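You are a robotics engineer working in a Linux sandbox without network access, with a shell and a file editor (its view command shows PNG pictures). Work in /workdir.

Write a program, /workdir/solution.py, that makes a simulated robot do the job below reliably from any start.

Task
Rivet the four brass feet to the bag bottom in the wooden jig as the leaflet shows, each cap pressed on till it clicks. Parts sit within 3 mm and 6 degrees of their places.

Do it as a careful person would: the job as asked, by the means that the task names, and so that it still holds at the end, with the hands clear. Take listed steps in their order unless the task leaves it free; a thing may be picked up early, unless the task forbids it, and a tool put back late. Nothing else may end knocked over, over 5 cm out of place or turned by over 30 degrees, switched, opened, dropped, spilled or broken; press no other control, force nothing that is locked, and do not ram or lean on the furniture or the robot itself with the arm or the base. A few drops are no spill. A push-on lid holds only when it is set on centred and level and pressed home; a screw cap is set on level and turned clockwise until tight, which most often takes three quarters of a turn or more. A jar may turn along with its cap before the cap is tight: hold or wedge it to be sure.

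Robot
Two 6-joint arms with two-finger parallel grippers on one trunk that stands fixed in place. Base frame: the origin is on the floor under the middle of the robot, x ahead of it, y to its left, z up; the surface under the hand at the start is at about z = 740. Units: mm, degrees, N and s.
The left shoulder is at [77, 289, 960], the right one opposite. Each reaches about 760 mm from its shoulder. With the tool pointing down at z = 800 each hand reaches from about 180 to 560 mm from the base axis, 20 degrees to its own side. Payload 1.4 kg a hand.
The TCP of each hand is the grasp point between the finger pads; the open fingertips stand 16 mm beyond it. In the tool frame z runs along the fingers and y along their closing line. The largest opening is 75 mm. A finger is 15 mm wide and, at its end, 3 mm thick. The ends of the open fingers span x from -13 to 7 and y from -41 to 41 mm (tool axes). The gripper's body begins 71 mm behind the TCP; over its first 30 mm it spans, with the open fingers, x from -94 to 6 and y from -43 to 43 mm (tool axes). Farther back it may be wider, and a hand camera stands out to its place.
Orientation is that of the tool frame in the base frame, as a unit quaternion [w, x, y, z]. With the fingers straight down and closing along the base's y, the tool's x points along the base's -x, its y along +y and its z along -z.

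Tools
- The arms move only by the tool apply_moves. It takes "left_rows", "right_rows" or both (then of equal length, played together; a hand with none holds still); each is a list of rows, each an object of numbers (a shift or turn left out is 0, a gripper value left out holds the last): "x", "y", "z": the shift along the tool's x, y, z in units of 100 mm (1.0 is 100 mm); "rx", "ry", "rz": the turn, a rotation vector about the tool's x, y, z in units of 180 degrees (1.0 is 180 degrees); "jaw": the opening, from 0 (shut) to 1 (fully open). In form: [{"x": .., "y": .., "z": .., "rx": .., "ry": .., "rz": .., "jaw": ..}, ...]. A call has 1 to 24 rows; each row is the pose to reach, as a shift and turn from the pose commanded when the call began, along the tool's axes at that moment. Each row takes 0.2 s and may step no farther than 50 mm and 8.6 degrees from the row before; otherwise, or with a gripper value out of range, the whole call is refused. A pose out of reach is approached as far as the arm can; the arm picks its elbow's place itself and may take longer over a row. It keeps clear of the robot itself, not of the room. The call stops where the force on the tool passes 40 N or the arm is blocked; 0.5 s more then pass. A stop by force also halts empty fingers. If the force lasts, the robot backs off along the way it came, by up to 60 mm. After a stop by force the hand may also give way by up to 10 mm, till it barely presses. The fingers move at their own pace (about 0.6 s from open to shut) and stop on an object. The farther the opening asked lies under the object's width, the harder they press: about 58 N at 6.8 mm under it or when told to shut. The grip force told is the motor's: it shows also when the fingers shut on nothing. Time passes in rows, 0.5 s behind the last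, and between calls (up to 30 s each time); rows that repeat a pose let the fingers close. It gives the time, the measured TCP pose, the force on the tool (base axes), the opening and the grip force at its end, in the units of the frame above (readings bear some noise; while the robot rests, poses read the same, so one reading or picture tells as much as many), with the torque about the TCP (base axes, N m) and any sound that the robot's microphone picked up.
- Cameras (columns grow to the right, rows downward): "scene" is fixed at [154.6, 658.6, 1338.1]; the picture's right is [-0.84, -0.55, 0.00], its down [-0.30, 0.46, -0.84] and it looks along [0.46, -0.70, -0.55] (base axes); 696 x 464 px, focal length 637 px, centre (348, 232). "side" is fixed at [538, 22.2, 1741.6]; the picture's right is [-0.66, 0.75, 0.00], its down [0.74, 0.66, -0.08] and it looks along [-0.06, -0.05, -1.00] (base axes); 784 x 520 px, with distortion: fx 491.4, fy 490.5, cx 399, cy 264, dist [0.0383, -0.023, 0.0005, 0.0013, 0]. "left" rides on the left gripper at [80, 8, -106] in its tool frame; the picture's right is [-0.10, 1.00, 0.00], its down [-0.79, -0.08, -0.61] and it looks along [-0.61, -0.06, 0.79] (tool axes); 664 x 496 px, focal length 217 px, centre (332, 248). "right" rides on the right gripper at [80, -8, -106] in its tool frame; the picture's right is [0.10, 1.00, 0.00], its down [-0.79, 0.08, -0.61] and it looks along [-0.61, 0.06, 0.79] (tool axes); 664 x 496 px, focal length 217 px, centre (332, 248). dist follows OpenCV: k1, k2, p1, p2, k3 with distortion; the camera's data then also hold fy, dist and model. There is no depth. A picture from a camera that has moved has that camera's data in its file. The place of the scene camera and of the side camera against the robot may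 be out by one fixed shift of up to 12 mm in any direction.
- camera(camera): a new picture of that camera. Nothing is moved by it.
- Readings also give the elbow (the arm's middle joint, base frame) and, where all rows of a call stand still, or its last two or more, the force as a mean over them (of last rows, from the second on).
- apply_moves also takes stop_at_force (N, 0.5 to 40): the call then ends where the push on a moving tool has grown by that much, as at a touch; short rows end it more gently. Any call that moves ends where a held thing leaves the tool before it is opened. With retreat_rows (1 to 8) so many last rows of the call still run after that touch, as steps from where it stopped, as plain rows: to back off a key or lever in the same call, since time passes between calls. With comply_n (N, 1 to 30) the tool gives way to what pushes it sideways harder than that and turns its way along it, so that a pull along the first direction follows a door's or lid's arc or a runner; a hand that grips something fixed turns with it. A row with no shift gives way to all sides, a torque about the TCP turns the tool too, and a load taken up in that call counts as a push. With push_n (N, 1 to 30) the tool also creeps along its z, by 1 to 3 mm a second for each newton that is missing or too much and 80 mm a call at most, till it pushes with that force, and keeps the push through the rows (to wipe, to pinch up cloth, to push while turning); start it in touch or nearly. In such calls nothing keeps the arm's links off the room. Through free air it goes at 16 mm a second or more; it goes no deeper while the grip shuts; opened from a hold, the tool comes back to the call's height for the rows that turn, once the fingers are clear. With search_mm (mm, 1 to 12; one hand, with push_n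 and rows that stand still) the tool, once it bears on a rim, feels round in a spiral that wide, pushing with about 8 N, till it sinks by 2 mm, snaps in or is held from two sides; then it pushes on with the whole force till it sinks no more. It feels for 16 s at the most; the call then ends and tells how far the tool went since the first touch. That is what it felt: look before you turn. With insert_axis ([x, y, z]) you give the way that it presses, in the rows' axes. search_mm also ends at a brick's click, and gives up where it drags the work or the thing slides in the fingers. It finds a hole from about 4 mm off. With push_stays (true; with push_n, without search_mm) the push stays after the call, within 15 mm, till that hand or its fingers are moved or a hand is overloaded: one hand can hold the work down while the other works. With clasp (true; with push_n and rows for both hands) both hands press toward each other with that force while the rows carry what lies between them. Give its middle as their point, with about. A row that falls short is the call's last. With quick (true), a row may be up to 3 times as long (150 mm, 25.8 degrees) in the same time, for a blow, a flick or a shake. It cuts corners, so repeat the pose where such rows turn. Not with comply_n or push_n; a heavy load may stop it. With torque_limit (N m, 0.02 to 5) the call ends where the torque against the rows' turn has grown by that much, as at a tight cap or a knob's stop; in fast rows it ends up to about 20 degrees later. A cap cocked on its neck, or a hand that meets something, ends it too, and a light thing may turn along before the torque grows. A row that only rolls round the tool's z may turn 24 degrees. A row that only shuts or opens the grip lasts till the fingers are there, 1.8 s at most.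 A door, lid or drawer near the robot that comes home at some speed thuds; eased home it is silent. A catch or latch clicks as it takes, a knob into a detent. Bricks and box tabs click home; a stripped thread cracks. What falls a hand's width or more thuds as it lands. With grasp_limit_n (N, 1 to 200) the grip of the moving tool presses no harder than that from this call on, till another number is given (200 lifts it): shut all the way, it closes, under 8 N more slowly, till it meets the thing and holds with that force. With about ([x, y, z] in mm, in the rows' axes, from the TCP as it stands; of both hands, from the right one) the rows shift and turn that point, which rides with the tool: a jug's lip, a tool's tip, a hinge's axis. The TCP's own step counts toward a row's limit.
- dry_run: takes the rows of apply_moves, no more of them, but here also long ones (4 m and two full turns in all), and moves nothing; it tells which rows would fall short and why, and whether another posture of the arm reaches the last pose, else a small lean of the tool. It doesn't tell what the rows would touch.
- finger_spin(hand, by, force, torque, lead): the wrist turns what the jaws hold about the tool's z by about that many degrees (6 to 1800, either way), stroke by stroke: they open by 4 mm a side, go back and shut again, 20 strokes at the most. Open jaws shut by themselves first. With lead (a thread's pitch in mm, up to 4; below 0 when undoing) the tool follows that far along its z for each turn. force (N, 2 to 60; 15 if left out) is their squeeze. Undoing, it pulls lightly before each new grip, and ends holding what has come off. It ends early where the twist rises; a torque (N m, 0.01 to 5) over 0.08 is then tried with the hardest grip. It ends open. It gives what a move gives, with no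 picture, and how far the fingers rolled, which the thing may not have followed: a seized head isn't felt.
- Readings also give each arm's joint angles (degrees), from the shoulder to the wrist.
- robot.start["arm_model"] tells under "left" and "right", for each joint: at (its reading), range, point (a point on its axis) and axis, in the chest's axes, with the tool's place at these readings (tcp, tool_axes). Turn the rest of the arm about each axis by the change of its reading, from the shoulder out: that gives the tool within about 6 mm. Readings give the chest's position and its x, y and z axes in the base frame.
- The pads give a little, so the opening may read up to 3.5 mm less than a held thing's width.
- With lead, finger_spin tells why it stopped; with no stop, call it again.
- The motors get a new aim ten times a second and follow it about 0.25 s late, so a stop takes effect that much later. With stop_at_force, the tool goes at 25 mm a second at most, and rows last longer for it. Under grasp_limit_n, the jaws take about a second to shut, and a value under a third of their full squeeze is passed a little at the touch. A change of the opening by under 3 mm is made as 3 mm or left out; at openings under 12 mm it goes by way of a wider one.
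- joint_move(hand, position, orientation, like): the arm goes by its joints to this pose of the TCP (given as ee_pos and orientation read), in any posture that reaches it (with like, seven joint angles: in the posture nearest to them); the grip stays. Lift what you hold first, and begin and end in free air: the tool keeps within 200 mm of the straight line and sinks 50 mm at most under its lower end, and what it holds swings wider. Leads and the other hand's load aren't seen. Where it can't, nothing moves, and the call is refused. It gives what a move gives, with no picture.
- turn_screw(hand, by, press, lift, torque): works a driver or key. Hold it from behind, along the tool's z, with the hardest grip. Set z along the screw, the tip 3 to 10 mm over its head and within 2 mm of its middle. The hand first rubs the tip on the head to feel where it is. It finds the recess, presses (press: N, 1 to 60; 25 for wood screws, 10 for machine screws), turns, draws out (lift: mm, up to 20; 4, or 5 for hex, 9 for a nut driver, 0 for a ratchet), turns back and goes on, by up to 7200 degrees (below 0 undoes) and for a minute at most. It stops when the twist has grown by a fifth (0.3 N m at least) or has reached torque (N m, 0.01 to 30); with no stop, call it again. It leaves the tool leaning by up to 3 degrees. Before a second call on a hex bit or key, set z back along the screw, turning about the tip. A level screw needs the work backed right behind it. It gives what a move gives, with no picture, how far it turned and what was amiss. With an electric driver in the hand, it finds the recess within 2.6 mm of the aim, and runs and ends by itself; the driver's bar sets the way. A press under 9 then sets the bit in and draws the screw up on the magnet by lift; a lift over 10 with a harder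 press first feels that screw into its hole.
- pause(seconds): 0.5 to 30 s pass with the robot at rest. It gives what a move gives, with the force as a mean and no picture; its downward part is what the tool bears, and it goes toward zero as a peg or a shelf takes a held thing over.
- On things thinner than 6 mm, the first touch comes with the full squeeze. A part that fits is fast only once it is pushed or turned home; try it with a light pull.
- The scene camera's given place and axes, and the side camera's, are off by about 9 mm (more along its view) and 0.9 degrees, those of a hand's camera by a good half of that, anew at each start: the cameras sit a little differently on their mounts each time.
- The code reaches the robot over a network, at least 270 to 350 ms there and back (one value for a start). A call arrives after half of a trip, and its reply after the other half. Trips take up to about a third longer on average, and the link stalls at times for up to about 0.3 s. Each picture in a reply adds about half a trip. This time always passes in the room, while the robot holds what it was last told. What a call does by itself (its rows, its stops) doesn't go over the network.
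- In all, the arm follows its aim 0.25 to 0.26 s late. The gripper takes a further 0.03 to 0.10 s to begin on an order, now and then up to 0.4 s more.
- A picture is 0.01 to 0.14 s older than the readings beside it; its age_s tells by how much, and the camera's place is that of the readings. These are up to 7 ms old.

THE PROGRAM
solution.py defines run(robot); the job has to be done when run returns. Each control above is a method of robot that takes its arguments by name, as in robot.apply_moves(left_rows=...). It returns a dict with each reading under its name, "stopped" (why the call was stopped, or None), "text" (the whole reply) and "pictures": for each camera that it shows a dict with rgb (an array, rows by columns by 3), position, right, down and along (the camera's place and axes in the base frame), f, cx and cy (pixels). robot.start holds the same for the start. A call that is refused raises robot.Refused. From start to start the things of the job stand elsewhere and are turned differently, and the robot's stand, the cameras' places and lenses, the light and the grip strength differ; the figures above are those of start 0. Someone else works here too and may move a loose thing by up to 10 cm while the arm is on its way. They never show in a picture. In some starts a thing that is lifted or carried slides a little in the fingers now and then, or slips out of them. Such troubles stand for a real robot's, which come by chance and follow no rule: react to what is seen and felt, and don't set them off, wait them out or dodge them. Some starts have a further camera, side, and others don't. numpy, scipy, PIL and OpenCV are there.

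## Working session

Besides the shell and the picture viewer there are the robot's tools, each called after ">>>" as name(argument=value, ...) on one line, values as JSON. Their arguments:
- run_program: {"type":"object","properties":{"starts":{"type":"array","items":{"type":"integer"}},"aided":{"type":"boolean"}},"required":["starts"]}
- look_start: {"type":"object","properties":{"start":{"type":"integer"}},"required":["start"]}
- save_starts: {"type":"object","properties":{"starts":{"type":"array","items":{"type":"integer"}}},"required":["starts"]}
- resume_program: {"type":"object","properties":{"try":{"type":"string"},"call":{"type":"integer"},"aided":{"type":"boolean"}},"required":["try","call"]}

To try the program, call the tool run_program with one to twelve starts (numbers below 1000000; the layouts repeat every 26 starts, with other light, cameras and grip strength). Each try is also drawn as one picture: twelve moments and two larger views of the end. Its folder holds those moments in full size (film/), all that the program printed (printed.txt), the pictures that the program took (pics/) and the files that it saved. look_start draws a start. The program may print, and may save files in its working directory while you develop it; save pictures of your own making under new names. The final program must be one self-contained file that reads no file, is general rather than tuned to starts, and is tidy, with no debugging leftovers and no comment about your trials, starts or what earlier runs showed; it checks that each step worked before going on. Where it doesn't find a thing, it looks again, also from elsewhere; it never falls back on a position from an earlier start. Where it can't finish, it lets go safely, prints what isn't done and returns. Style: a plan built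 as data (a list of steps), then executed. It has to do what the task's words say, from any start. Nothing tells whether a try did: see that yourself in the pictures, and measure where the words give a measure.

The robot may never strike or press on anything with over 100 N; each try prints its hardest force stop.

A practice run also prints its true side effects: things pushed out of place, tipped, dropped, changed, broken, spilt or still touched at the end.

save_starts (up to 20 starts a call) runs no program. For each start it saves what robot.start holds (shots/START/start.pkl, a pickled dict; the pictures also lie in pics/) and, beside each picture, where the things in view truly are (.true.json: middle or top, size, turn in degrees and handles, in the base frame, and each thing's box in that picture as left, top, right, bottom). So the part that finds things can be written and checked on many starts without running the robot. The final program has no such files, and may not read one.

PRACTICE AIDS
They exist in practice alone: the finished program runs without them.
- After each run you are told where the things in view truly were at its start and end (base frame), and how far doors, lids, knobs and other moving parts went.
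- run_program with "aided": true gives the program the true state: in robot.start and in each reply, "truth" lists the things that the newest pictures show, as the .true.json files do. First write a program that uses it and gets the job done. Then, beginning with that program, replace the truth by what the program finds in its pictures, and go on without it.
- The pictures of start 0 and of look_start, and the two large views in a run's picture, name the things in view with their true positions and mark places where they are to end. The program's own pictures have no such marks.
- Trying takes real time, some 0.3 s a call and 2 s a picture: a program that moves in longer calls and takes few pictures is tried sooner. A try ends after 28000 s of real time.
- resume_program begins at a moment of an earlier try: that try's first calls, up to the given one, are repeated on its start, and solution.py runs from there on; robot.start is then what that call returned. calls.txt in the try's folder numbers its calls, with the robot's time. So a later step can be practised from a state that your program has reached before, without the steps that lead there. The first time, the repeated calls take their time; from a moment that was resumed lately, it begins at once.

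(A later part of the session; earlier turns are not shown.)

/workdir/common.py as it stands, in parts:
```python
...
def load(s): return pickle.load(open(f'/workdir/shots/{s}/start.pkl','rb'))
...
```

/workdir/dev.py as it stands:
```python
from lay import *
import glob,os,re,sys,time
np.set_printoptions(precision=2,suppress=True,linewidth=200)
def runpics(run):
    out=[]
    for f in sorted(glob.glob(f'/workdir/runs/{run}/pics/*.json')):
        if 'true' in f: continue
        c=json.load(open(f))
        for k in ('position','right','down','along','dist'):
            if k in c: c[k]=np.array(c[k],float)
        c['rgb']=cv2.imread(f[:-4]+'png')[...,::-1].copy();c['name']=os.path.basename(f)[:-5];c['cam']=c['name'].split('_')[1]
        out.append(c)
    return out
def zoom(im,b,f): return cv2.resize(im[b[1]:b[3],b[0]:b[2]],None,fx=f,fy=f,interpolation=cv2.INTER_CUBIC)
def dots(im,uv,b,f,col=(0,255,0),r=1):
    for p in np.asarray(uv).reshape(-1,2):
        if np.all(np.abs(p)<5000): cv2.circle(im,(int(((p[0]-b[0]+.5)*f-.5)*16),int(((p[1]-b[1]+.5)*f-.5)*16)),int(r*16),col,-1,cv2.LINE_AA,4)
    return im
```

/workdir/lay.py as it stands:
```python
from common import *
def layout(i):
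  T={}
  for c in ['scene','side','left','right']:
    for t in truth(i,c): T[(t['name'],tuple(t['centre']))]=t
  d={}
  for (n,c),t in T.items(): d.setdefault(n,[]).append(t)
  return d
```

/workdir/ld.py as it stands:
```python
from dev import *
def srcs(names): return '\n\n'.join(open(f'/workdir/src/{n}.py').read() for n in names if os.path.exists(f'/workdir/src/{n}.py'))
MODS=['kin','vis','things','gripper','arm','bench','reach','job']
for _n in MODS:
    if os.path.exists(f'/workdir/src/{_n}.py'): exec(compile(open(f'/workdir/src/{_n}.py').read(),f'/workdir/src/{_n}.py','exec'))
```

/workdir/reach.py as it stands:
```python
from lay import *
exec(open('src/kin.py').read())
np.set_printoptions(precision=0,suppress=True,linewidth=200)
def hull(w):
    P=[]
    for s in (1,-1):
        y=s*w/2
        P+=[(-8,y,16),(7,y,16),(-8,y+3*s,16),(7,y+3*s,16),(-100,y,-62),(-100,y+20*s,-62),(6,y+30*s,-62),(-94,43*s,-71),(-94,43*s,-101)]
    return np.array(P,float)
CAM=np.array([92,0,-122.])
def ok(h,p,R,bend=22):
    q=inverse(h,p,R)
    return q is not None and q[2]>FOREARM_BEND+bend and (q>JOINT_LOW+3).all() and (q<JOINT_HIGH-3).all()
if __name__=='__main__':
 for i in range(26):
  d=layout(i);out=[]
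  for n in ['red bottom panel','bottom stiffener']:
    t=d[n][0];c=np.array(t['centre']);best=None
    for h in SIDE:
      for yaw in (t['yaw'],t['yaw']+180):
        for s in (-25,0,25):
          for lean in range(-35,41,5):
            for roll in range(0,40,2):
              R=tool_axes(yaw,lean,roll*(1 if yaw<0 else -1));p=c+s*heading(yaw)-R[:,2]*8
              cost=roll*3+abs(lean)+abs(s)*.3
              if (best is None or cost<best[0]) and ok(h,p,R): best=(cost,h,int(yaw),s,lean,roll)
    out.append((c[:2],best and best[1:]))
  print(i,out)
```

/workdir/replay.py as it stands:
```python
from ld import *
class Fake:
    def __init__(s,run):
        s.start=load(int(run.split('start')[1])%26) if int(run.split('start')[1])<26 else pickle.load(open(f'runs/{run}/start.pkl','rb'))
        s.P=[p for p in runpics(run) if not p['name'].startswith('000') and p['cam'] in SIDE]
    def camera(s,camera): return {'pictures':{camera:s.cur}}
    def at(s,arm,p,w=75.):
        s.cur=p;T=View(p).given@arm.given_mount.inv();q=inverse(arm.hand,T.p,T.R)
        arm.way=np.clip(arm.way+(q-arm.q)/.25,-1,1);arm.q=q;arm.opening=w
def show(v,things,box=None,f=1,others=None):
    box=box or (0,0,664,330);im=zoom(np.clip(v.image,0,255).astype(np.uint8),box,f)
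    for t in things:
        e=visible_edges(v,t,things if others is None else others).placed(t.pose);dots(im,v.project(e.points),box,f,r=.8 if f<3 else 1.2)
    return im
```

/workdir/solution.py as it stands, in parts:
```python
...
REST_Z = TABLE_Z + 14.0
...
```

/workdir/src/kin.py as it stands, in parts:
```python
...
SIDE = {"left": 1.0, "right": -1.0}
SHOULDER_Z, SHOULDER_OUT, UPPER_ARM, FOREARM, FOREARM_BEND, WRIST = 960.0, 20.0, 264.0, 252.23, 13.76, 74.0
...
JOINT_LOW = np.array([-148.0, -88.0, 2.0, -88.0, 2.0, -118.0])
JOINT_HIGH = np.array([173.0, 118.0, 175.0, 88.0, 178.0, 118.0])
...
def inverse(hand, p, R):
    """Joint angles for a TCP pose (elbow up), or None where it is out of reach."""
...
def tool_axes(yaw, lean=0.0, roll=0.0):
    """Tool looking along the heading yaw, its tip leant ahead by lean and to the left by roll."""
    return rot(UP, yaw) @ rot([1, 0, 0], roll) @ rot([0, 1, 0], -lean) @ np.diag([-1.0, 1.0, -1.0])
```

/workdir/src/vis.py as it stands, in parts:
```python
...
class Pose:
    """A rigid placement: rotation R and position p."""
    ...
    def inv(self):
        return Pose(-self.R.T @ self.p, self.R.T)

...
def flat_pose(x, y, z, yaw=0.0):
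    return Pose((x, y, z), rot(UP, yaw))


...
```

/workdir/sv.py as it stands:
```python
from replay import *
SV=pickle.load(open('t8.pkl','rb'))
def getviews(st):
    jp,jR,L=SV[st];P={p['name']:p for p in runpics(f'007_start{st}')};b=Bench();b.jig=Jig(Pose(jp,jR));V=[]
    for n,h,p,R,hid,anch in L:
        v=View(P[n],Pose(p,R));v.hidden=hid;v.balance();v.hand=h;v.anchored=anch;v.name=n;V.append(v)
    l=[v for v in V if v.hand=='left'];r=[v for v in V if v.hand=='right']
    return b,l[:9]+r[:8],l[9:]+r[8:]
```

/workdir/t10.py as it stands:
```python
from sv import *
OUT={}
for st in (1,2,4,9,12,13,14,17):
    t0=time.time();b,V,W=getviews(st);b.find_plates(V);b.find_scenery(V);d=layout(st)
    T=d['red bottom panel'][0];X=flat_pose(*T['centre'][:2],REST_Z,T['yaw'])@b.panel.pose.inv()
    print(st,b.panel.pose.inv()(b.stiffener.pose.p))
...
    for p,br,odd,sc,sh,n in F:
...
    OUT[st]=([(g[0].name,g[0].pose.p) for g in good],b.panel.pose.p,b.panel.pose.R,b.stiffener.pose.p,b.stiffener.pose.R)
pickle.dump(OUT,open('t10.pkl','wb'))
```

```bash
cd /workdir/src; cat arm.py reach.py probe2.py
```

```text
class Trouble(Exception):
    """A step that cannot be done as things stand."""


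def gravity_torques(hand, q):
    """Roughly what the arm's weight asks of each joint, in N m."""
    shoulder, elbow, wrist, knuckle, _, R = arm_points(hand, q)
    centres = np.array([(shoulder + elbow) / 2, (elbow + wrist) / 2, (wrist + knuckle) / 2, knuckle + 52.0 * R[:, 2]])
    weights = 0.0098 * np.array([1.4, 1.0, 0.45, 0.95])
    out, across = heading(-SIDE[hand] * q[0]), heading(90.0 - SIDE[hand] * q[0])
    pitching = [weights[k:] @ (centres[k:] - joint) @ out for k, joint in enumerate((shoulder, elbow, wrist))]
    rolling = SIDE[hand] * weights[3] * ((centres[3] - knuckle) @ across) * (knuckle[2] - wrist[2]) / WRIST
    return np.array([0.0, *pitching, rolling, 0.0])


class Calibration:
    """How the true arm and its camera differ from what is read: a Kalman filter fed by pictures of known things.

    Each joint has an offset, a sag under its load, play, a gain error and a passing wobble;
    the arm's base is shifted and tilted, and the camera sits off its place."""
    JOINTS, WOBBLE, MOUNT, BASE = slice(0, 30), slice(24, 30), slice(30, 36), slice(36, 42)
    WOBBLE_SPREAD = np.array([0.05, 0.04, 0.04, 0.06, 0.07, 0.05])
    PICTURE_NOISE = np.diag([0.3, 0.3, 0.3, 0.04, 0.04, 0.04]) ** 2

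    def __init__(self, hand, mount, mount_covariance):
        self.hand, self.mount = hand, mount
        usual = [(0,) * 6, (0, 0, 0, 0.6, 0.7, 0), (-0.07, 0, 0, 0, 0, 0), (0, 0, -0.3, 0, 0, 0), (0,) * 6, (0,) * 6, (0, 0, 0, 0, -1.0, 0)]
        spread = [(2.5,) * 6, (0, 0.08, 0.2, 0.4, 0.7, 0), (0.04, 0, 0, 0.03, 0.05, 0.03), (0.15, 0, 0.25, 0, 0, 0),
                  self.WOBBLE_SPREAD, (0,) * 6, (30.0, 30.0, 2.0, 0.4, 0.6, 0)]
        self.x, self.prior = np.ravel(usual).astype(float), np.diag(np.ravel(spread) ** 2)
        self.prior[self.MOUNT, self.MOUNT] = mount_covariance
        self.P, self.last_q = self.prior.copy(), None

    def causes(self, q, way):
        """What each joint's errors are in proportion to; way is the direction in which the joint last turned."""
        return np.array([np.ones(6), gravity_torques(self.hand, q), way * np.ones(6), np.radians(q - (0, 60, 70, 20, 90, 0)), np.ones(6)])

    def base(self, x):
        """The true placement of the arm that the readings take to stand at its place."""
        at = arm_base(self.hand)
        return Pose(at).moved(*np.split(x[self.BASE], 2)) @ Pose(-at)

    def bent(self, q, causes, x):
        return self.base(x) @ Pose(*forward(self.hand, q + np.sum(causes * x[self.JOINTS].reshape(5, 6), axis=0)))

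    def tool(self, q, way):
        return self.bent(q, self.causes(q, way), self.x)

    def joints(self, pose, way=0.0):
        """The joint readings at which the tool is truly at this pose, or None."""
        pose = self.base(self.x).inv() @ pose
        q = true = inverse(self.hand, pose.p, pose.R)
        for _ in range(0 if true is None else 2):
            q = true - np.sum(self.causes(q, way) * self.x[self.JOINTS].reshape(5, 6), axis=0)
        return q

    @property
    def camera_in_tool(self):
        return self.mount.moved(*np.split(self.x[self.MOUNT], 2))

    def camera(self, q, way, x):
        """The camera's pose for the parameters x, and its derivatives by them."""
        causes = self.causes(q, way)

        def pose(y):
            return self.bent(q, causes, y) @ self.mount.moved(*np.split(y[self.MOUNT], 2))

        here = pose(x)
        return here, np.column_stack([here.offset_to(pose(x + 0.01 * e)) / 0.01 for e in np.eye(len(x))])

    def arrive(self, q):
        """Forgets the passing part of the error as far as the arm has moved."""
        keep = np.ones(len(self.x))
        keep[self.WOBBLE] = 0.0 if self.last_q is None else math.exp(-np.linalg.norm(q - self.last_q) / 25.0)
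        self.x, self.P, self.last_q = self.x * keep, self.P * np.outer(keep, keep), q
        self.P[self.WOBBLE, self.WOBBLE] += np.diag((1 - keep[self.WOBBLE] ** 2) * self.WOBBLE_SPREAD ** 2)

    def reopen(self):
        """Keeps the estimate as a first guess only, for going over the same pictures again."""
        self.P, self.last_q = self.prior.copy(), None

    def expect(self, q, way):
        """The camera's expected pose and its covariance."""
        self.arrive(q)
        pose, H = self.camera(q, way, self.x)
        return pose, H @ self.P @ H.T + self.PICTURE_NOISE

    def learn(self, q, way, pose, covariance):
        """Takes in the camera pose and covariance that a picture has made of what was expected."""
        x = self.x
        for _ in range(2):
            here, H = self.camera(q, way, x)
            spread = H @ self.P @ H.T + self.PICTURE_NOISE
            gain = self.P @ H.T @ np.linalg.inv(spread)
            x = self.x + gain @ (here.offset_to(pose) + H @ (x - self.x))
        rest = np.eye(len(x)) - gain @ H
        self.x, self.P = x, rest @ self.P @ rest.T + gain @ (self.PICTURE_NOISE + covariance) @ gain.T


class Arm:
    """One arm, moved in true poses of its TCP."""
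    LAG = np.array([0.15, 0.3, 0.3, 0.25, 0.15, 0.2])

    def __init__(self, robot, hand):
        self.robot, self.hand = robot, hand
        self.q, self.way, self.turning_point = None, np.zeros(6), None
        self.read(robot.start)
        self.aim, self.lead, self.jaw = self.reading, np.zeros(6), FULL_OPENING
        self.load, self.grip = None, None
        picture = robot.start["pictures"][hand]
        self.given_mount = self.reading.inv() @ View(picture).given
        mount, covariance, self.mount_share = fit_mount(picture, self.given_mount, self.opening)
        self.calibration = Calibration(hand, mount, covariance)

    def read(self, reply):
        self.reply = reply
        turn = Rotation.from_quat(np.roll(reply[f"{self.hand}_orientation"], -1))
        self.reading = Pose(reply[f"{self.hand}_ee_pos"], turn.as_matrix())
        self.opening, self.force = reply[f"{self.hand}_grip_width"], np.array(reply[f"{self.hand}_ft_force"])
        coarse, fine = np.delete(reply[f"{self.hand}_joint angles"], 2), inverse(self.hand, self.reading.p, self.reading.R)
        q = fine if fine is not None and np.abs(fine - coarse).max() < 1.5 else coarse
        if self.q is not None:
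            self.way = np.clip(self.way + (q - self.q) / 0.25, -1.0, 1.0)
        self.q = q

    @property
    def tool(self):
        return self.calibration.tool(self.q, self.way)

    def joints(self, pose, spare=0.0):
        """The joint readings for a true pose; None where the arm can't take it with some degrees to spare."""
        q = self.calibration.joints(pose)
        if q is None or np.any(q < JOINT_LOW + spare / 2) or np.any(q > JOINT_HIGH - spare / 2):
            return None
        straightest = q[2] + min(self.calibration.x[2], 0.0)
        return q if straightest > FOREARM_BEND + 6.0 + spare else None

    def play(self, path, **options):
        """Commands these joint angles, one to a row."""
        poses = [Pose(*forward(self.hand, q)) for q in path]
        for first in range(0, len(poses), 24):
            back, part = self.aim.inv(), poses[first:first + 24]
            rows = [dict(zip(("x", "y", "z", "rx", "ry", "rz"), map(float, [*step.p / 100, *rotvec(step.R) / 180])),
                         jaw=self.jaw / FULL_OPENING) for step in (back @ pose for pose in part)]
            self.read(self.robot.apply_moves(**{f"{self.hand}_rows": rows}, **options))
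            self.aim = part[-1]
            if self.load:
                self.load.pose = self.tool @ self.grip
            if self.reply["stopped"] or "push_n" in options:
                self.aim, self.lead = self.reading, np.zeros(6)
                break
        return self.reply["stopped"]

    @property
    def aimed_joints(self):
        q = inverse(self.hand, self.aim.p, self.aim.R)
        return self.q if q is None else q

    def between(self, start, end, pace):
        """Joint angles after start up to end, the TCP stepping about pace at most."""
        a, b = (Pose(*forward(self.hand, q)) for q in (start, end))
        offset = a.offset_to(b)
        count = math.ceil(max(np.linalg.norm(offset[:3]) / pace, np.linalg.norm(offset[3:]) / 6.0, np.abs(end - start).max() / 5.0, 1e-6))
        return list(np.linspace(start, end, count + 1)[1:])

    def follow(self, waypoints, pace=25.0, **options):
        """Goes through these joint readings, leading each joint by what its friction will keep back."""
        path, aimed, at = [], self.aimed_joints, self.q
        for q in waypoints:
            self.lead = np.where(np.abs(q - at) > 0.1, np.sign(q - at) * self.LAG, aimed - at)
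            path += self.between(aimed, q + self.lead, pace)
            aimed, at = path[-1], q
        return self.play(path + path[-1:], **options)

    def glide(self, goal, pace=15.0, **options):
        """Takes the TCP to a pose in a straight line."""
        here = self.tool
        offset = here.offset_to(goal)
        count = math.ceil(max(np.linalg.norm(offset[:3]) / pace, np.linalg.norm(offset[3:]) / 5.0, 1e-6))
        way = self.calibration.joints(goal)
        way = self.way if way is None else np.clip(self.way + (way - self.q) / 0.25, -1.0, 1.0)
        line = [self.calibration.joints(here.moved(*np.split(offset * k / count, 2)), way) for k in range(1, count + 1)]
        if any(q is None for q in line):
            raise Trouble(f"the {self.hand} arm does not reach")
        return self.follow(line, 1.5 * pace, **options)

    def set_jaw(self, opening, **options):
        self.jaw = float(np.clip(opening, 0.0, FULL_OPENING))
        self.play([self.aimed_joints] * 3, **options)

    def photograph(self):
        """A picture from the hand, with the camera where it is expected."""
        view = View(self.robot.camera(camera=self.hand)["pictures"][self.hand])
        view.hidden = view.outline_mask(gripper_solids(self.opening), 2, self.calibration.camera_in_tool)
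        view.posture = (self.q, self.way)
        view.pose = self.tool @ self.calibration.camera_in_tool
        return view.balance()
SIGHT_LINE = rot([0, 1, 0], -13.0) @ UP
PARKED = np.array([300.0, 430.0, 930.0])


def gap_between(points, things):
    """The least distance from these points to the table and the things."""
    gap = points[:, 2].min() - TABLE_Z
    for thing in things:
        near = points[(np.linalg.norm(points - thing.pose.p, axis=1) < thing.extent + gap)
                      & (points[:, 2] < thing.pose(thing.hull)[:, 2].max() + gap)]
        if len(near):
            gap = min(gap, thing.distance(near).min())
    return gap


def azimuth(arm, point):
    x, y, _ = point - arm_base(arm.hand)
    return math.degrees(math.atan2(y, x))


def outline_of(arm, opening=None):
    """Points of the gripper and of what it holds, in the tool frame."""
    points = gripper_points(max(arm.opening, arm.jaw) if opening is None else opening)
    return np.vstack([points, arm.grip(arm.load.hull)]) if arm.load else points


def raised(arm, pose, height):
    """Joint readings for the pose lifted to a height, and drawn toward the shoulder as far as reach demands."""
    inward = -heading(azimuth(arm, pose.p))
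    rise = max(height - pose.p[2], 0.0)
    choices = (arm.joints(pose.moved(UP * rise + inward * rise * share)) for share in (0.0, 0.15, 0.4, 0.8))
    return next((q for q in choices if q is not None), None)


def travel(arm, goal, things, margin=15.0):
    """Takes the tool to a pose through free air, over the things if need be."""
    things = [thing for thing in things if thing is not arm.load]
    points, here, end = outline_of(arm), arm.tool, arm.joints(goal)
    if end is None:
        raise Trouble(f"the {arm.hand} arm does not reach")
    room = [gap_between(pose(points), things) - 1.0 for pose in (here, goal)]

    def clear(start, stop):
        for q in arm.between(start, stop, 12.0):
            pose = arm.calibration.tool(q, 0.0)
            wanted = min(margin, *(gap + 0.25 * np.linalg.norm(pose.p - at.p) for gap, at in zip(room, (here, goal))))
            if gap_between(pose(points), things) < wanted - 1.0:
                return False
        return True

    for height in TABLE_Z + np.array([0.0, 75.0, 100.0, 130.0, 170.0]):
        stops = [arm.q] + [raised(arm, pose, height) for pose in (here, goal) if pose.p[2] < height - 5.0] + [end]
        if all(q is not None for q in stops) and all(clear(*leg) for leg in zip(stops, stops[1:])):
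            if arm.follow(stops[1:], 30.0):
                raise Trouble(f"the {arm.hand} arm was stopped on its way")
            return
    raise Trouble(f"no free way for the {arm.hand} arm")


def viewpoint(arm, target, distance, things, swing=0.0, lean=15.0):
    """A tool pose that shows the target clear of the fingers, about as swung from the arm's plane and as leant as asked."""
    points = outline_of(arm)
    choices = [(0.4 * abs(s - swing) + abs(l - lean), s, l) for s in range(-75, 76, 15) for l in range(-10, 46, 5)]
    for _, s, l in sorted(choices):
        R = tool_axes(azimuth(arm, target) + s * SIDE[arm.hand], l)
        pose = Pose(target - R @ (distance * SIGHT_LINE + arm.calibration.mount.p), R)
        if arm.joints(pose, 12.0) is not None and gap_between(pose(points), [t for t in things if t is not arm.load]) > 25.0:
            return pose
    return None


def park(arm, things):
    place = PARKED * (1.0, SIDE[arm.hand], 1.0)
    if np.linalg.norm(arm.tool.p - place) > 60.0:
        travel(arm, Pose(place, tool_axes(azimuth(arm, place))), things)
import pickle
np.set_printoptions(precision=2,suppress=True,linewidth=200)
def run(robot):
    arms={h:Arm(robot,h) for h in SIDE};b=Bench();rec=[]
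    for h,o in (('left','right'),('right','left')):
        a=arms[h];park(arms[o],b.things);s=SIDE[h];views=[]
        if not b.jig:
            t=np.array([480.,30,755]);travel(a,viewpoint(a,t,340,[]),[]);v=b.look(a)
            b.find_jig(v,t);b.anchor(a,v)
        j=b.jig.pose.p
        for t,d,sw,l in [(j,330,0,15),(j,270,45,5),(j,270,-45,25),((620,260*s,745),300,0,25),((340,260*s,745),300,0,0),((330,0,745),260,0,0),(j+(130,0,0),230,0,30),(j,190,20,20)]:
            p=viewpoint(a,np.array(t,float),d,b.things,sw,l)
            if p is None: print('none');continue
            travel(a,p,b.things);v=b.look(a);views.append(v)
        a.calibration.reopen()
        for v in views: b.anchor(a,v)
        T={tuple(t['centre']) for t in truths(robot.start['truth']) if t['name'] in('brass bag foot','rivet cap')}
        rng=np.random.default_rng(1);n=0
        ts=[np.array(t)+a.calibration.x[24:27] for t in T if t[1]*s>-60]+[j+(rng.uniform(-20,100),rng.uniform(-80,80),0) for k in range(5)]
        for t in ts:
            p=viewpoint(a,t,rng.uniform(175,200),b.things,rng.uniform(-50,50),rng.uniform(0,35))
            if p is None: continue
            travel(a,p,b.things);v=b.look(a);views.append(v)
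        print(h,sum(v.anchored for v in views),len(views))
        rec+=[(h,v.pose.p,v.pose.R,v.hidden,v.anchored,v.posture,v.note) for v in views]
    pickle.dump((rec,b.jig.pose.p,b.jig.pose.R,{h:(a.calibration.x,a.calibration.P,a.calibration.mount.p,a.calibration.mount.R) for h,a in arms.items()}),open('log.pkl','wb'))
def truths(t):
    if isinstance(t,dict):
        if 'name' in t: return [t]
        t=list(t.values())
    return [x for u in t for x in truths(u)] if isinstance(t,list) else []
```

```bash
cd /workdir/src; cat bench.py; cat ld.py replay.py sv.py t10.py
```

```text
REST_Z = TABLE_Z + 14.0
CELL = 2.0
MAP = np.stack(np.meshgrid(np.arange(210.0, 830.0, CELL), np.arange(-540.0, 540.0, CELL), [TABLE_Z + 7.0], indexing="ij"), axis=-1)[:, :, 0]


def lying(shift, turn=1e-3):
    """The spread of the pose of a thing that lies flat at a known height."""
    return shift, shift, 1e-3, 1e-3, 1e-3, turn


def find_flat(views, thing, near, others, reach, turn):
    """Looks for a long flat thing within reach and turn of a pose; gives its pose, the share of edges met and their number."""
    poses = [near.moved(turn=UP * angle) for angle in np.arange(-turn, turn + 0.1, 4.0)]
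    rough, _ = best_pose(views, thing, poses, grid(reach, 3.0), 2.0)
    return fit_thing(views, thing, rough, others, lying(5.0, 4.0), (6, 4, 3, 2))


def from_above(view, things=()):
    """The view's colours on the map of the table, and where it shows the table well."""
    uv = view.project(MAP)
    sight = view.pose.p - MAP
    distance = np.linalg.norm(sight, axis=2)
    seen = view.sees(uv) & (sight[..., 2] > 0.45 * distance) & (distance < 520.0)
    covered = view.outline_mask([thing.pose(slab.corners()) for thing in things for slab in thing.slabs], 3)
    return view.sample(uv), seen & (view.sample(uv, covered) == 0)


def patches(mask, least_area):
    """The map points of each large patch of a mask."""
    mask = cv2.morphologyEx(mask.astype(np.uint8), cv2.MORPH_OPEN, np.ones((3, 3), np.uint8))
    mask = cv2.morphologyEx(cv2.morphologyEx(mask, cv2.MORPH_CLOSE, np.ones((7, 7), np.uint8)), cv2.MORPH_OPEN, np.ones((11, 11), np.uint8))
    count, labels, stats, _ = cv2.connectedComponentsWithStats(mask)
    return [MAP[labels == k] for k in range(1, count) if stats[k, cv2.CC_STAT_AREA] * CELL ** 2 > least_area]


def leaflet_behind(points):
    """A standing sheet that leans back from the near edge of a white patch."""
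    ys = np.unique(points[:, 1])
    xs = np.array([points[points[:, 1] == y, 0].min() for y in ys])
    half = len(ys) // 2
    slope = np.clip(np.median((xs[half:2 * half] - xs[:half]) / (ys[half:2 * half] - ys[:half])), -0.2, 0.2)
    x0 = np.median(xs - slope * ys)
    along = ys[xs - slope * ys - x0 < 12.0]
    y = (along.min() + along.max()) / 2
    R = rot(UP, -math.degrees(math.atan(slope))) @ rot([0, 1, 0], 25.0)
    return Thing(Pose((x0 + slope * y, y, TABLE_Z + 3.0), R), (Slab(40.0, np.ptp(along) + 10.0, 1.0, 0.0, 300.0, x=20.0),))


def block_at(points):
    """A low wooden block over a patch, with room for whatever stands on it."""
    (x, y), (length, width), angle = cv2.minAreaRect(points[:, :2].astype(np.float32))
    inner = Slab(max(length - 46.0, 10.0), max(width - 46.0, 10.0), 4.0, 0.0, 42.0)
    return Thing(flat_pose(x, y, TABLE_Z, angle), (Slab(length, width, 4.0, 0.0, 13.0), inner))


def odd_spots(views, things):
    """Places where something small stands out from the bare table, the plainest first, each with how brassy it is."""
    odd, brass, count = np.zeros((3,) + MAP.shape[:2], np.float32)
    for view in views:
        colours, seen = from_above(view, things)
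        weight = seen.astype(np.float32)
        filler = cv2.blur(colours * weight[..., None], (31, 31)) / (cv2.blur(weight, (31, 31))[..., None] + 1e-3)
        colours = np.where(seen[..., None], colours, filler)
        table = cv2.medianBlur(np.clip(colours, 0, 255).astype(np.uint8), 13).astype(np.float32)
        weight *= (np.ptp(table, axis=2) < 25.0) & (np.abs(table.mean(axis=2) - GREY) < 55.0)
        odd += weight * np.minimum(np.abs(colours - table).max(axis=2), 40.0)
        brass += weight * (colours[..., 1] - colours[..., 2]) / (colours.sum(axis=2) + 30.0)
        count += weight
    odd, brass = (cv2.GaussianBlur(total / np.maximum(count, 1.0), (0, 0), 2.5) for total in (odd, brass))
    peaks = (odd == cv2.dilate(odd, np.ones((11, 11), np.uint8))) & (odd > 6.0)
    return [(MAP[peaks][k], brass[peaks][k], odd[peaks][k]) for k in np.argsort(-odd[peaks])[:20]]


def best_views(views, point, things, most):
    """The views that show a point from nearest and steepest."""
    around = point + ring(12.0, 6)[0]
    views = [view for view in views if view.sees(view.project(around)).all() and unhidden(around, view.pose.p, things).sum() > 3]
    return sorted(views, key=lambda view: np.sum((view.pose.p - point) ** 2) / (view.pose.p[2] - TABLE_Z))[:most]


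class Bench:
    """What is known of the things on the table, in a frame tied to the jig."""

    def __init__(self):
        self.jig = self.panel = self.stiffener = self.rest = None
        self.feet, self.caps, self.scenery = [], [], []

    @property
    def things(self):
        return [thing for thing in (self.jig, self.panel, self.stiffener, self.rest) if thing] + self.feet + self.caps + self.scenery

    def find_jig(self, view, near):
        """Places the jig where this view has it, which fixes the frame."""
        jig = Jig(flat_pose(near[0], near[1], TABLE_Z + Jig.height, -90.0))
        fits = []
        for place in [jig.pose.moved((0.0, y, 0.0)) for y in (0.0, 150.0, -150.0)]:
            jig.pose = find_flat([view], jig, place, [], 130.0, 8.0)[0]
            fits.append((*self.fit_camera(view, np.diag([10.0, 10.0, 10.0, 3.0, 3.0, 3.0]) ** 2, jig)[2:], jig.pose))
        share, _, jig.pose = max(fits, key=lambda fit: fit[0] * min(fit[1], 200))
        self.jig = jig if share > 0.8 else None

    def fit_camera(self, view, covariance, jig):
        """The camera pose at which the jig's edges lie on the picture's: pose, covariance, share of edges met, their number."""
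        base, count = view.pose, [0]

        def sights(x):
            view.pose = base.moved(x[:3], x[3:])
            edges = visible_edges(view, jig, self.things).placed(jig.pose)
            count[0] = len(edges)
            return [(view, edges, lambda y: view.project(edges.points, base.moved(y[:3], y[3:])))]

        sight = jig.pose.p - base.p
        axes = np.linalg.svd(sight[None])[2]
        seeming_shift = axes @ np.hstack([-np.eye(3), -np.cross(np.eye(3), sight).T * math.pi / 180])
        spread = seeming_shift @ covariance @ seeming_shift.T
        doubt = math.sqrt(np.linalg.eigvalsh(spread).max())
        fits = [(*fit_edges(sights, covariance, (4, 3, 2, 2)), count[0])]
        for depth in (0.0, 1.2, -1.2, 2.4, -2.4):
            if fits[-1][2] > 0.9 or doubt < 1.5 or (depth and spread[0, 0] < 9.0):
                break
            view.pose, along = base, depth * math.sqrt(spread[0, 0]) * axes[0]
            shifts = along + grid(3.5 * doubt, max(1.0, doubt / 8), axes[1:])
            shift = shifts[shift_scores(view, jig, jig.pose, shifts, 2.0 if doubt > 4.0 else 0.8).argmax()]
            start = covariance @ seeming_shift.T @ np.linalg.solve(spread, axes @ shift)
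            fits.append((*fit_edges(sights, covariance, (8, 6, 6, 4, 3, 2, 2), start), count[0]))
        view.pose = base
        x, *rest = max(fits, key=lambda fit: fit[2])
        return (base.moved(x[:3], x[3:]), *rest)

    def anchor(self, arm, view):
        """Sets the view's camera by the jig where that shows, and lets the arm's calibration learn from it."""
        view.pose, covariance = arm.calibration.expect(*view.posture)
        pose, covariance, share, count = self.fit_camera(view, covariance, self.jig)
        view.anchored = share > 0.8 and count >= 40
        view.note = (view.pose.offset_to(pose), share, count)
        if view.anchored:
            view.pose = pose
            arm.calibration.learn(*view.posture, pose, covariance)

    def look(self, arm):
        view = arm.photograph()
        if self.jig:
            self.anchor(arm, view)
        if arm.load:
            arm.load.pose = arm.tool @ arm.grip
        return view

    def find_plates(self, views):
        """Finds the panel, the stiffener behind it and the rest that they lie on."""
        near = self.jig.pose.moved((100.0, 0.0, REST_Z - self.jig.pose.p[2]))
        plates = []
        for kind, reach, turn in ((Panel, 160.0, 12.0), (Stiffener, 40.0, 4.0)):
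            plate = kind(near)
            for _ in range(2):
                chosen = best_views(views, plate.pose.p, [], 4)
                if not chosen:
                    return
                plate.pose, share, count = find_flat(chosen, plate, plate.pose, [self.jig] + plates, reach, turn)
                reach, turn = 12.0, 4.0
            if share < 0.3:
                return
            plates.append(plate)
            near = plate.pose @ Pose((0.0, 87.0, 0.0))
        self.panel, self.stiffener = plates
        self.rest = Rest(self.panel.pose @ Pose((0.0, 44.0, 0.0)))

    def find_scenery(self, views):
        """Notes the leaflets and the wooden blocks that are not part of the job."""
        layers = [np.ma.masked_array(colours, np.repeat(~seen[..., None], 3, axis=2)) for colours, seen in map(from_above, views)]
        colours = np.ma.median(np.ma.stack(layers), axis=0).filled(0.0)
        level, warmth = colours.mean(axis=2), (colours[..., 0] - colours[..., 2]) / (colours.sum(axis=2) + 10.0)
        behind = MAP[..., 0] > self.jig.pose.p[0] + 130.0
        table = np.ma.median(np.ma.masked_array(level, behind | (np.abs(warmth) > 0.04) | (level == 0)), axis=0).filled(GREY)
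        free = np.min([thing.distance(MAP) for thing in (self.jig, self.panel, self.rest)], axis=0) > 20.0
        leaflets = [leaflet_behind(points) for points in patches(behind & (level > 1.33 * table) & (warmth < 0.05), 2000.0)]
        blocks = [block_at(points) for points in patches(free & (warmth > 0.05), 4000.0)]
        self.scenery = leaflets + [block for block in blocks if all(sheet.distance(block.pose.p) > 40.0 for sheet in leaflets)]

    def find_parts(self, views):
        found = []
        for spot, brass, odd in odd_spots(views, self.things):
            part = (Foot if brass > 0.06 else Cap)(flat_pose(spot[0], spot[1], TABLE_Z))
            chosen = best_views(views, spot, self.things, 4)
            if not chosen:
                continue
            rough, score = best_pose(chosen, part, [part.pose], grid(14.0, 1.0))
            part.pose, share, count = fit_thing(chosen, part, rough, self.things, lying(2.0), (2, 2))
            found.append((part, brass, odd, score, share, count))
        return foundcat: ld.py: No such file or directory
cat: replay.py: No such file or directory
cat: sv.py: No such file or directory
cat: t10.py: No such file or directory
```

```bash
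cd /workdir; for f in ld.py replay.py sv.py t10.py common.py lay.py; do echo "## $f"; cat $f; done; ls runs; ls shots | head -40; ls start0 start0/pics; cat start0/pics/000_scene.true.json 2>/dev/null | head -60
```

```text
## ld.py
from dev import *
def srcs(names): return '\n\n'.join(open(f'/workdir/src/{n}.py').read() for n in names if os.path.exists(f'/workdir/src/{n}.py'))
MODS=['kin','vis','things','gripper','arm','bench','reach','job']
for _n in MODS:
    if os.path.exists(f'/workdir/src/{_n}.py'): exec(compile(open(f'/workdir/src/{_n}.py').read(),f'/workdir/src/{_n}.py','exec'))
## replay.py
from ld import *
class Fake:
    def __init__(s,run):
        s.start=load(int(run.split('start')[1])%26) if int(run.split('start')[1])<26 else pickle.load(open(f'runs/{run}/start.pkl','rb'))
        s.P=[p for p in runpics(run) if not p['name'].startswith('000') and p['cam'] in SIDE]
    def camera(s,camera): return {'pictures':{camera:s.cur}}
    def at(s,arm,p,w=75.):
        s.cur=p;T=View(p).given@arm.given_mount.inv();q=inverse(arm.hand,T.p,T.R)
        arm.way=np.clip(arm.way+(q-arm.q)/.25,-1,1);arm.q=q;arm.opening=w
def show(v,things,box=None,f=1,others=None):
    box=box or (0,0,664,330);im=zoom(np.clip(v.image,0,255).astype(np.uint8),box,f)
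    for t in things:
        e=visible_edges(v,t,things if others is None else others).placed(t.pose);dots(im,v.project(e.points),box,f,r=.8 if f<3 else 1.2)
    return im
## sv.py
from replay import *
SV=pickle.load(open('t8.pkl','rb'))
def getviews(st):
    jp,jR,L=SV[st];P={p['name']:p for p in runpics(f'007_start{st}')};b=Bench();b.jig=Jig(Pose(jp,jR));V=[]
    for n,h,p,R,hid,anch in L:
        v=View(P[n],Pose(p,R));v.hidden=hid;v.balance();v.hand=h;v.anchored=anch;v.name=n;V.append(v)
    l=[v for v in V if v.hand=='left'];r=[v for v in V if v.hand=='right']
    return b,l[:9]+r[:8],l[9:]+r[8:]
## t10.py
from sv import *
OUT={}
for st in (1,2,4,9,12,13,14,17):
    t0=time.time();b,V,W=getviews(st);b.find_plates(V);b.find_scenery(V);d=layout(st)
    T=d['red bottom panel'][0];X=flat_pose(*T['centre'][:2],REST_Z,T['yaw'])@b.panel.pose.inv()
    print(st,b.panel.pose.inv()(b.stiffener.pose.p))
    F=b.find_parts(V);TT=np.array([t['centre'][:2] for n in('brass bag foot','rivet cap') for t in d[n]]);good=[];bad=[];F.sort(key=lambda f:-f[3])
    for p,br,odd,sc,sh,n in F:
        e=np.linalg.norm(TT-X(p.pose.p)[:2],axis=1).min();(good if e<8 else bad).append((p,'%s %.2f %.2f'%(p.name[0],sc,sh)+(str(X(p.pose.p)[:2].round()) if e>8 else '')))
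    print('  ok',len(good),[g[1] for g in good]);print('  bad',[g[1] for g in bad][:3],round(time.time()-t0,1))
    OUT[st]=([(g[0].name,g[0].pose.p) for g in good],b.panel.pose.p,b.panel.pose.R,b.stiffener.pose.p,b.stiffener.pose.R)
pickle.dump(OUT,open('t10.pkl','wb'))
## common.py
import pickle,json,numpy as np,cv2
def load(s): return pickle.load(open(f'/workdir/shots/{s}/start.pkl','rb'))
def truth(s,c='scene'): return json.load(open(f'/workdir/shots/{s}/pics/000_{c}.true.json'))['things']
def save(n,im): cv2.imwrite(f'/workdir/v/{n}.png',im[...,::-1] if im.ndim==3 else im)
def mont(ims,nc):
    h=max(i.shape[0] for i in ims);w=max(i.shape[1] for i in ims)
    nr=(len(ims)+nc-1)//nc
    M=np.zeros((nr*h,nc*w,3),np.uint8)
    for k,i in enumerate(ims):
        if i.ndim==2: i=np.dstack([i]*3)
        M[k//nc*h:k//nc*h+i.shape[0],k%nc*w:k%nc*w+i.shape[1]]=i
    return M
def lab(im,t):
    im=np.ascontiguousarray(im).copy(); cv2.putText(im,str(t),(4,18),0,0.6,(255,255,0),2); return im
## lay.py
from common import *
def layout(i):
  T={}
  for c in ['scene','side','left','right']:
    for t in truth(i,c): T[(t['name'],tuple(t['centre']))]=t
  d={}
  for (n,c),t in T.items(): d.setdefault(n,[]).append(t)
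  return d
003_start0
004_start0
004_start11
004_start7
005_start3
005_start7
006_start0
006_start9
007_start1
007_start12
007_start13
007_start14
007_start17
007_start2
007_start4
007_start9
0
1
10
11
12
13
14
15
16
17
18
19
2
20
21
22
23
24
25
3
4
5
6
7
8
9
start0:
pics

start0/pics:
000_left.json
000_left.png
000_right.json
000_right.png
000_scene.json
000_scene.png
000_side.json
000_side.png
```

View /workdir/start0/pics/000_scene.png

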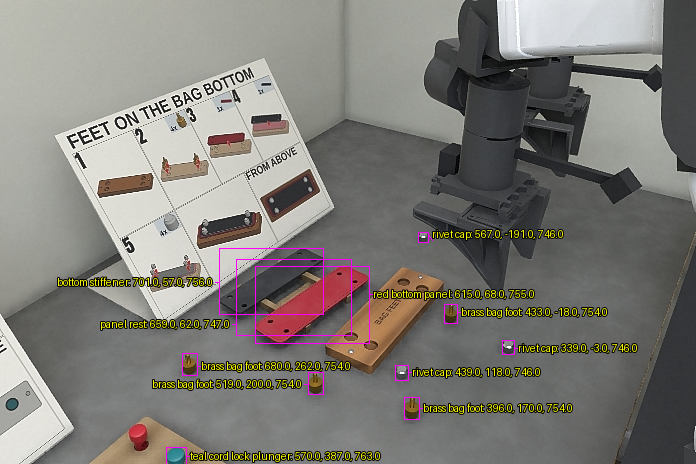

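```bash
cd /workdir; cat dev.py; cat > t15.py <<'E'
from lay import *
d=layout(0)
for n in d: print(n,d[n][0])
for s in range(26):
    d=layout(s)
    def f(n): return ' '.join('(%d,%d)'%tuple(t['centre'][:2]) for t in d.get(n,[]))
    r=d['red bottom panel'][0]
    print(s,'red',f('red bottom panel'),round(r['yaw']),'st',f('bottom stiffener'),'F',f('brass bag foot'),'C',f('rivet cap'))
E
python t15.py; tail -30 runs/007_start1/printed.txt; cat runs/007_start1/calls.txt | head -8
```

```text
from lay import *
import glob,os,re,sys,time
np.set_printoptions(precision=2,suppress=True,linewidth=200)
def runpics(run):
    out=[]
    for f in sorted(glob.glob(f'/workdir/runs/{run}/pics/*.json')):
        if 'true' in f: continue
        c=json.load(open(f))
        for k in ('position','right','down','along','dist'):
            if k in c: c[k]=np.array(c[k],float)
        c['rgb']=cv2.imread(f[:-4]+'png')[...,::-1].copy();c['name']=os.path.basename(f)[:-5];c['cam']=c['name'].split('_')[1]
        out.append(c)
    return out
def zoom(im,b,f): return cv2.resize(im[b[1]:b[3],b[0]:b[2]],None,fx=f,fy=f,interpolation=cv2.INTER_CUBIC)
def dots(im,uv,b,f,col=(0,255,0),r=1):
    for p in np.asarray(uv).reshape(-1,2):
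        if np.all(np.abs(p)<5000): cv2.circle(im,(int(((p[0]-b[0]+.5)*f-.5)*16),int(((p[1]-b[1]+.5)*f-.5)*16)),int(r*16),col,-1,cv2.LINE_AA,4)
    return im
red bottom panel {'name': 'red bottom panel', 'centre': [615.0, 68.0, 755.0], 'size': [200.0, 58.0, 3.0], 'yaw': -97.0, 'tilt': 0, 'foot_top_z': [754.0, 757.0], 'box': [381, 292, 474, 308]}
bottom stiffener {'name': 'bottom stiffener', 'centre': [701.0, 57.0, 756.0], 'size': [184.0, 50.0, 4.0], 'yaw': -97.0, 'tilt': 0, 'foot_top_z': [754.0, 758.0], 'box': [369, 312, 388, 329]}
brass bag foot {'name': 'brass bag foot', 'centre': [396.0, 170.0, 754.0], 'size': [18.0, 18.0, 29.0], 'yaw': -100.0, 'tilt': 0, 'foot_top_z': [740.0, 769.0], 'box': [536, 214, 557, 229]}
rivet cap {'name': 'rivet cap', 'centre': [339.0, -3.0, 746.0], 'size': [16.0, 16.0, 12.0], 'yaw': -67.0, 'tilt': 0, 'foot_top_z': [740.0, 752.0], 'box': [455, 160, 471, 173]}
black cord lock plunger {'name': 'black cord lock plunger', 'centre': [510.0, 387.0, 763.0], 'size': [20.0, 20.0, 30.0], 'yaw': -90.0, 'tilt': 0, 'foot_top_z': [748.0, 778.0], 'box': [594, 283, 618, 299]}
panel rest {'name': 'panel rest', 'centre': [659.0, 62.0, 747.0], 'size': [100.0, 150.0, 14.0], 'yaw': -97.0, 'tilt': 0, 'foot_top_z': [740.0, 754.0]}
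teal cord lock plunger {'name': 'teal cord lock plunger', 'centre': [570.0, 387.0, 763.0], 'size': [20.0, 20.0, 30.0], 'yaw': -90.0, 'tilt': 0, 'foot_top_z': [748.0, 778.0], 'box': [569, 302, 590, 317]}
cord lock spring {'name': 'cord lock spring', 'centre': [510.0, 443.0, 755.0], 'size': [12.0, 12.0, 14.0], 'yaw': -90.0, 'tilt': 0, 'foot_top_z': [748.0, 762.0], 'box': [619, 287, 632, 295]}
0 red (615,68) -97 st (701,57) F (396,170) (680,262) (433,-18) (519,200) C (339,-3) (567,-191) (503,-270) (439,118)
1 red (556,90) -93 st (643,85) F (423,233) (566,265) (363,104) (716,328) C (529,-39) (499,-91) (543,-184) (358,-218)
2 red (609,17) -92 st (696,14) F (402,-76) (369,122) (447,9) (577,270) C (462,105) (512,-211) (422,96) (609,-171)
3 red (560,-20) -90 st (647,-20) F (501,132) (569,175) (414,193) (576,114) C (415,-226) (511,-275) (626,-171) (583,-275)
4 red (554,69) -89 st (641,71) F (473,235) (516,353) (459,282) (578,252) C (605,-72) (377,43) (378,-46) (574,-119)
5 red (562,-4) -98 st (648,-16) F (348,127) (376,261) (556,206) (449,122) C (349,-213) (615,-192) (533,-135) (423,-231)
6 red (561,-23) -94 st (648,-29) F (350,-58) (488,162) (329,-13) (578,170) C (361,113) (473,-213) (395,-161) (434,-260)
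7 red (545,-16) -91 st (632,-17) F (500,265) (311,65) (367,-29) (572,145) C (540,-192) (667,-240) (396,-224) (306,-25)
8 red (548,-38) -92 st (635,-40) F (279,20) (326,57) (399,80) (416,215) C (307,-78) (402,-297) (343,-261) (490,-216)
9 red (559,197) -90 st (646,197) F (327,119) (391,345) (455,233) (372,163) C (506,-228) (402,33) (655,-44) (361,51)
10 red (557,-22) -82 st (643,-10) F (551,157) (529,221) (326,-24) (574,199) C (516,129) (636,-207) (561,-202) (502,-315)
11 red (555,39) -87 st (642,44) F (502,248) (485,175) (372,71) (649,228) C (629,-209) (484,-105) (497,-181) (382,15)
12 red (606,-120) -96 st (692,-128) F (575,-273) (579,176) (689,74) (432,15) C (399,-101) (421,-394) (401,-171) (351,-332)
13 red (553,-132) -92 st (639,-135) F (380,-52) (491,99) (500,179) (431,72) C (268,-41) (365,-190) (622,-260) (313,-121)
14 red (618,-2) -93 st (705,-7) F (422,46) (338,19) (434,-9) (394,170) C (556,-155) (742,-208) (527,-211) (422,-319)
15 red (578,79) -93 st (665,75) F (595,310) (302,149) (559,224) (592,263) C (358,4) (319,77) (445,-246) (377,81)
16 red (574,-32) -87 st (661,-28) F (500,135) (367,16) (470,199) (574,237) C (478,-212) (513,79) (621,-236) (403,-180)
17 red (610,-120) -90 st (697,-120) F (454,-267) (355,-22) (457,54) (351,95) C (388,-194) (597,-421) (719,-347) (534,27)
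18 red (560,-20) -90 st (647,-20) F (494,174) (540,270) (395,250) (562,112) C (614,-166) (380,-176) (486,-253) (359,-2)
19 red (555,-34) -92 st (642,-37) F (542,111) (301,141) (628,220) (582,173) C (569,-207) (581,-271) (369,-44) (519,-335)
20 red (557,-116) -90 st (644,-116) F (505,39) (358,-171) (386,47) (375,-213) C (301,-264) (370,-124) (543,-286) (537,-329)
21 red (560,-70) -90 st (647,-70) F (521,127) (635,143) (487,-214) (506,67) C (338,-313) (443,-308) (343,-72) (603,-390)
22 red (561,-11) -94 st (648,-18) F (423,167) (682,163) (626,270) (278,102) C (535,-193) (357,-107) (486,-351) (673,-136)
23 red (606,-6) -91 st (693,-7) F (396,224) (568,139) (649,198) (395,26) C (575,-215) (410,-141) (550,-174) (339,-173)
24 red (560,-20) -90 st (647,-20) F (457,211) (367,-118) (388,63) (546,150) C (291,-212) (511,-98) (533,-157) (359,-18)
25 red (547,26) -88 st (634,30) F (665,226) (540,226) (314,248) (340,100) C (402,-125) (472,-228) (577,248) (652,-109)
left 16 18
right 16 17
1 4.1 s apply_moves
2 6.9 s apply_moves
3 7.2 s camera
4 10.9 s apply_moves
5 11.3 s camera
6 14.6 s apply_moves
7 14.9 s camera
8 20.0 s apply_moves
```

```bash
cd /workdir; cat > t16.py <<'E'
from sv import *
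for st in (1,2,4,9,12,13,14,17):
    jp,jR,L=SV[st];O=pickle.load(open('t10.pkl','rb'))[st];d=layout(st);T=d['red bottom panel'][0]
    X=flat_pose(*T['centre'][:2],REST_Z,T['yaw'])@Pose(O[1],O[2]).inv();J=X@Pose(jp,jR)
    print(st,J.p,round(J.yaw,1),T['centre'],T['yaw'],'frame',X.p,round(X.yaw,1))
# reach of level/tilted plate grasps
for (x,y) in ((618,-2),(596,-2),(615,68),(560,-20),(610,-120),(559,197),(500,0)):
    out=[]
    for tilt in (0,3,6,9,12,15):
        best=[]
        for hand in SIDE:
            s=SIDE[hand]
            for yaw in (90,-90):
                for lean in range(-35,41,5):
                    for off in (0,20):
                        R=tool_axes(yaw,lean,tilt*(-1 if yaw>0 else 1))
                        p=np.array([x,y+s*off,756.])-R@[0.6,0,14]
                        q=inverse(hand,p,R)
                        if q is not None and np.all(q>JOINT_LOW+3) and np.all(q<JOINT_HIGH-3) and q[2]>FOREARM_BEND+12: best.append((round(q[2]),hand[0],yaw,lean,off))
        out.append((tilt,len(best),max(best) if best else None,min(best,key=lambda b:abs(b[3])) if best else None))
    print((x,y));[print('   ',o) for o in out if o[1]][:0]
E
OMP_NUM_THREADS=1 python t16.py
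```

```text
1 [460.95  80.29 756.  ] -90.0 [556.0, 90.0, 755.0] -93.0 frame [  4.27 -36.19  -0.  ] 2.9
2 [510.75 -19.26 756.  ] -90.3 [609.0, 17.0, 755.0] -92.0 frame [-3.72  9.18 -0.  ] -0.5
4 [461.23  79.45 756.  ] -89.7 [554.0, 69.0, 755.0] -89.0 frame [  0.12 -13.57  -0.  ] 1.6
9 [461.9   79.82 756.  ] -89.6 [559.0, 197.0, 755.0] -90.0 frame [ 0.4 23.3 -0. ] -2.3
12 [ 510.91 -120.03  756.  ] -90.3 [606.0, -120.0, 755.0] -96.0 frame [-15.47  -0.97  -0.  ] -2.5
13 [460.91 -70.28 756.  ] -89.7 [553.0, -132.0, 755.0] -92.0 frame [-3.9   7.49 -0.  ] -1.0
14 [510.96 -19.79 756.  ] -90.0 [618.0, -2.0, 755.0] -93.0 frame [-8.2  35.36 -0.  ] -3.5
17 [ 510.74 -120.69  756.  ] -89.9 [610.0, -120.0, 755.0] -90.0 frame [  3.42 -27.19  -0.  ] -0.8
(618, -2)
    (9, 1, (26, 'r', -90, -35, 20), (26, 'r', -90, -35, 20))
    (12, 16, (39, 'r', -90, -35, 20), (26, 'l', 90, -20, 20))
    (15, 31, (47, 'r', 90, 40, 20), (27, 'l', 90, -10, 20))
(596, -2)
    (3, 2, (30, 'r', -90, -35, 20), (29, 'l', 90, -35, 20))
    (6, 13, (41, 'r', -90, -35, 20), (26, 'r', -90, -20, 20))
    (9, 28, (49, 'r', -90, -35, 20), (33, 'l', 90, -15, 20))
    (12, 40, (56, 'r', -90, -35, 20), (29, 'l', 90, -5, 20))
    (15, 46, (61, 'r', -90, -35, 20), (36, 'r', -90, 0, 20))
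(615, 68)
    (6, 2, (27, 'l', 90, -35, 20), (27, 'l', 90, -35, 20))
    (9, 16, (42, 'l', -90, 40, 20), (27, 'l', 90, -10, 20))
    (12, 24, (51, 'l', -90, 40, 20), (30, 'l', 90, 0, 20))
    (15, 32, (59, 'l', -90, 40, 20), (37, 'l', 90, 0, 0))
(560, -20)
    (0, 26, (56, 'r', -90, -35, 20), (31, 'r', -90, -10, 20))
    (3, 36, (61, 'r', -90, -35, 20), (37, 'r', -90, -5, 20))
    (6, 42, (66, 'r', -90, -35, 20), (40, 'r', -90, 0, 20))
    (9, 46, (71, 'r', -90, -35, 20), (50, 'r', -90, 0, 20))
    (12, 50, (75, 'r', -90, -30, 20), (58, 'r', -90, 0, 20))
    (15, 54, (79, 'r', 90, 40, 20), (29, 'r', 90, 0, 20))
(610, -120)
    (6, 18, (40, 'r', 90, 40, 20), (31, 'r', -90, -10, 20))
    (9, 28, (50, 'r', 90, 40, 20), (32, 'r', -90, 0, 0))
    (12, 36, (58, 'r', 90, 40, 20), (45, 'r', -90, 0, 0))
    (15, 40, (65, 'r', 90, 40, 20), (35, 'r', 90, 0, 20))
(559, 197)
    (0, 48, (58, 'l', -90, 40, 0), (54, 'l', 90, 0, 0))
    (3, 55, (65, 'l', -90, 40, 0), (62, 'l', 90, 0, 0))
    (6, 58, (71, 'l', -90, 40, 0), (68, 'l', 90, 0, 0))
    (9, 59, (77, 'l', -90, 40, 0), (75, 'l', 90, 0, 0))
    (12, 61, (82, 'l', -90, 40, 0), (80, 'l', 90, 0, 0))
    (15, 60, (87, 'l', -90, 40, 0), (85, 'l', 90, 0, 0))
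(500, 0)
    (0, 42, (82, 'r', -90, -35, 20), (39, 'l', -90, 10, 20))
    (3, 46, (86, 'r', -90, -35, 20), (37, 'l', -90, 5, 20))
    (6, 50, (90, 'r', -90, -35, 20), (34, 'l', -90, 0, 20))
    (9, 54, (93, 'r', -90, -35, 20), (31, 'l', -90, 0, 0))
    (12, 54, (96, 'r', -90, -35, 20), (42, 'l', -90, 0, 0))
    (15, 58, (99, 'r', -90, -35, 20), (50, 'l', -90, 0, 0))
```

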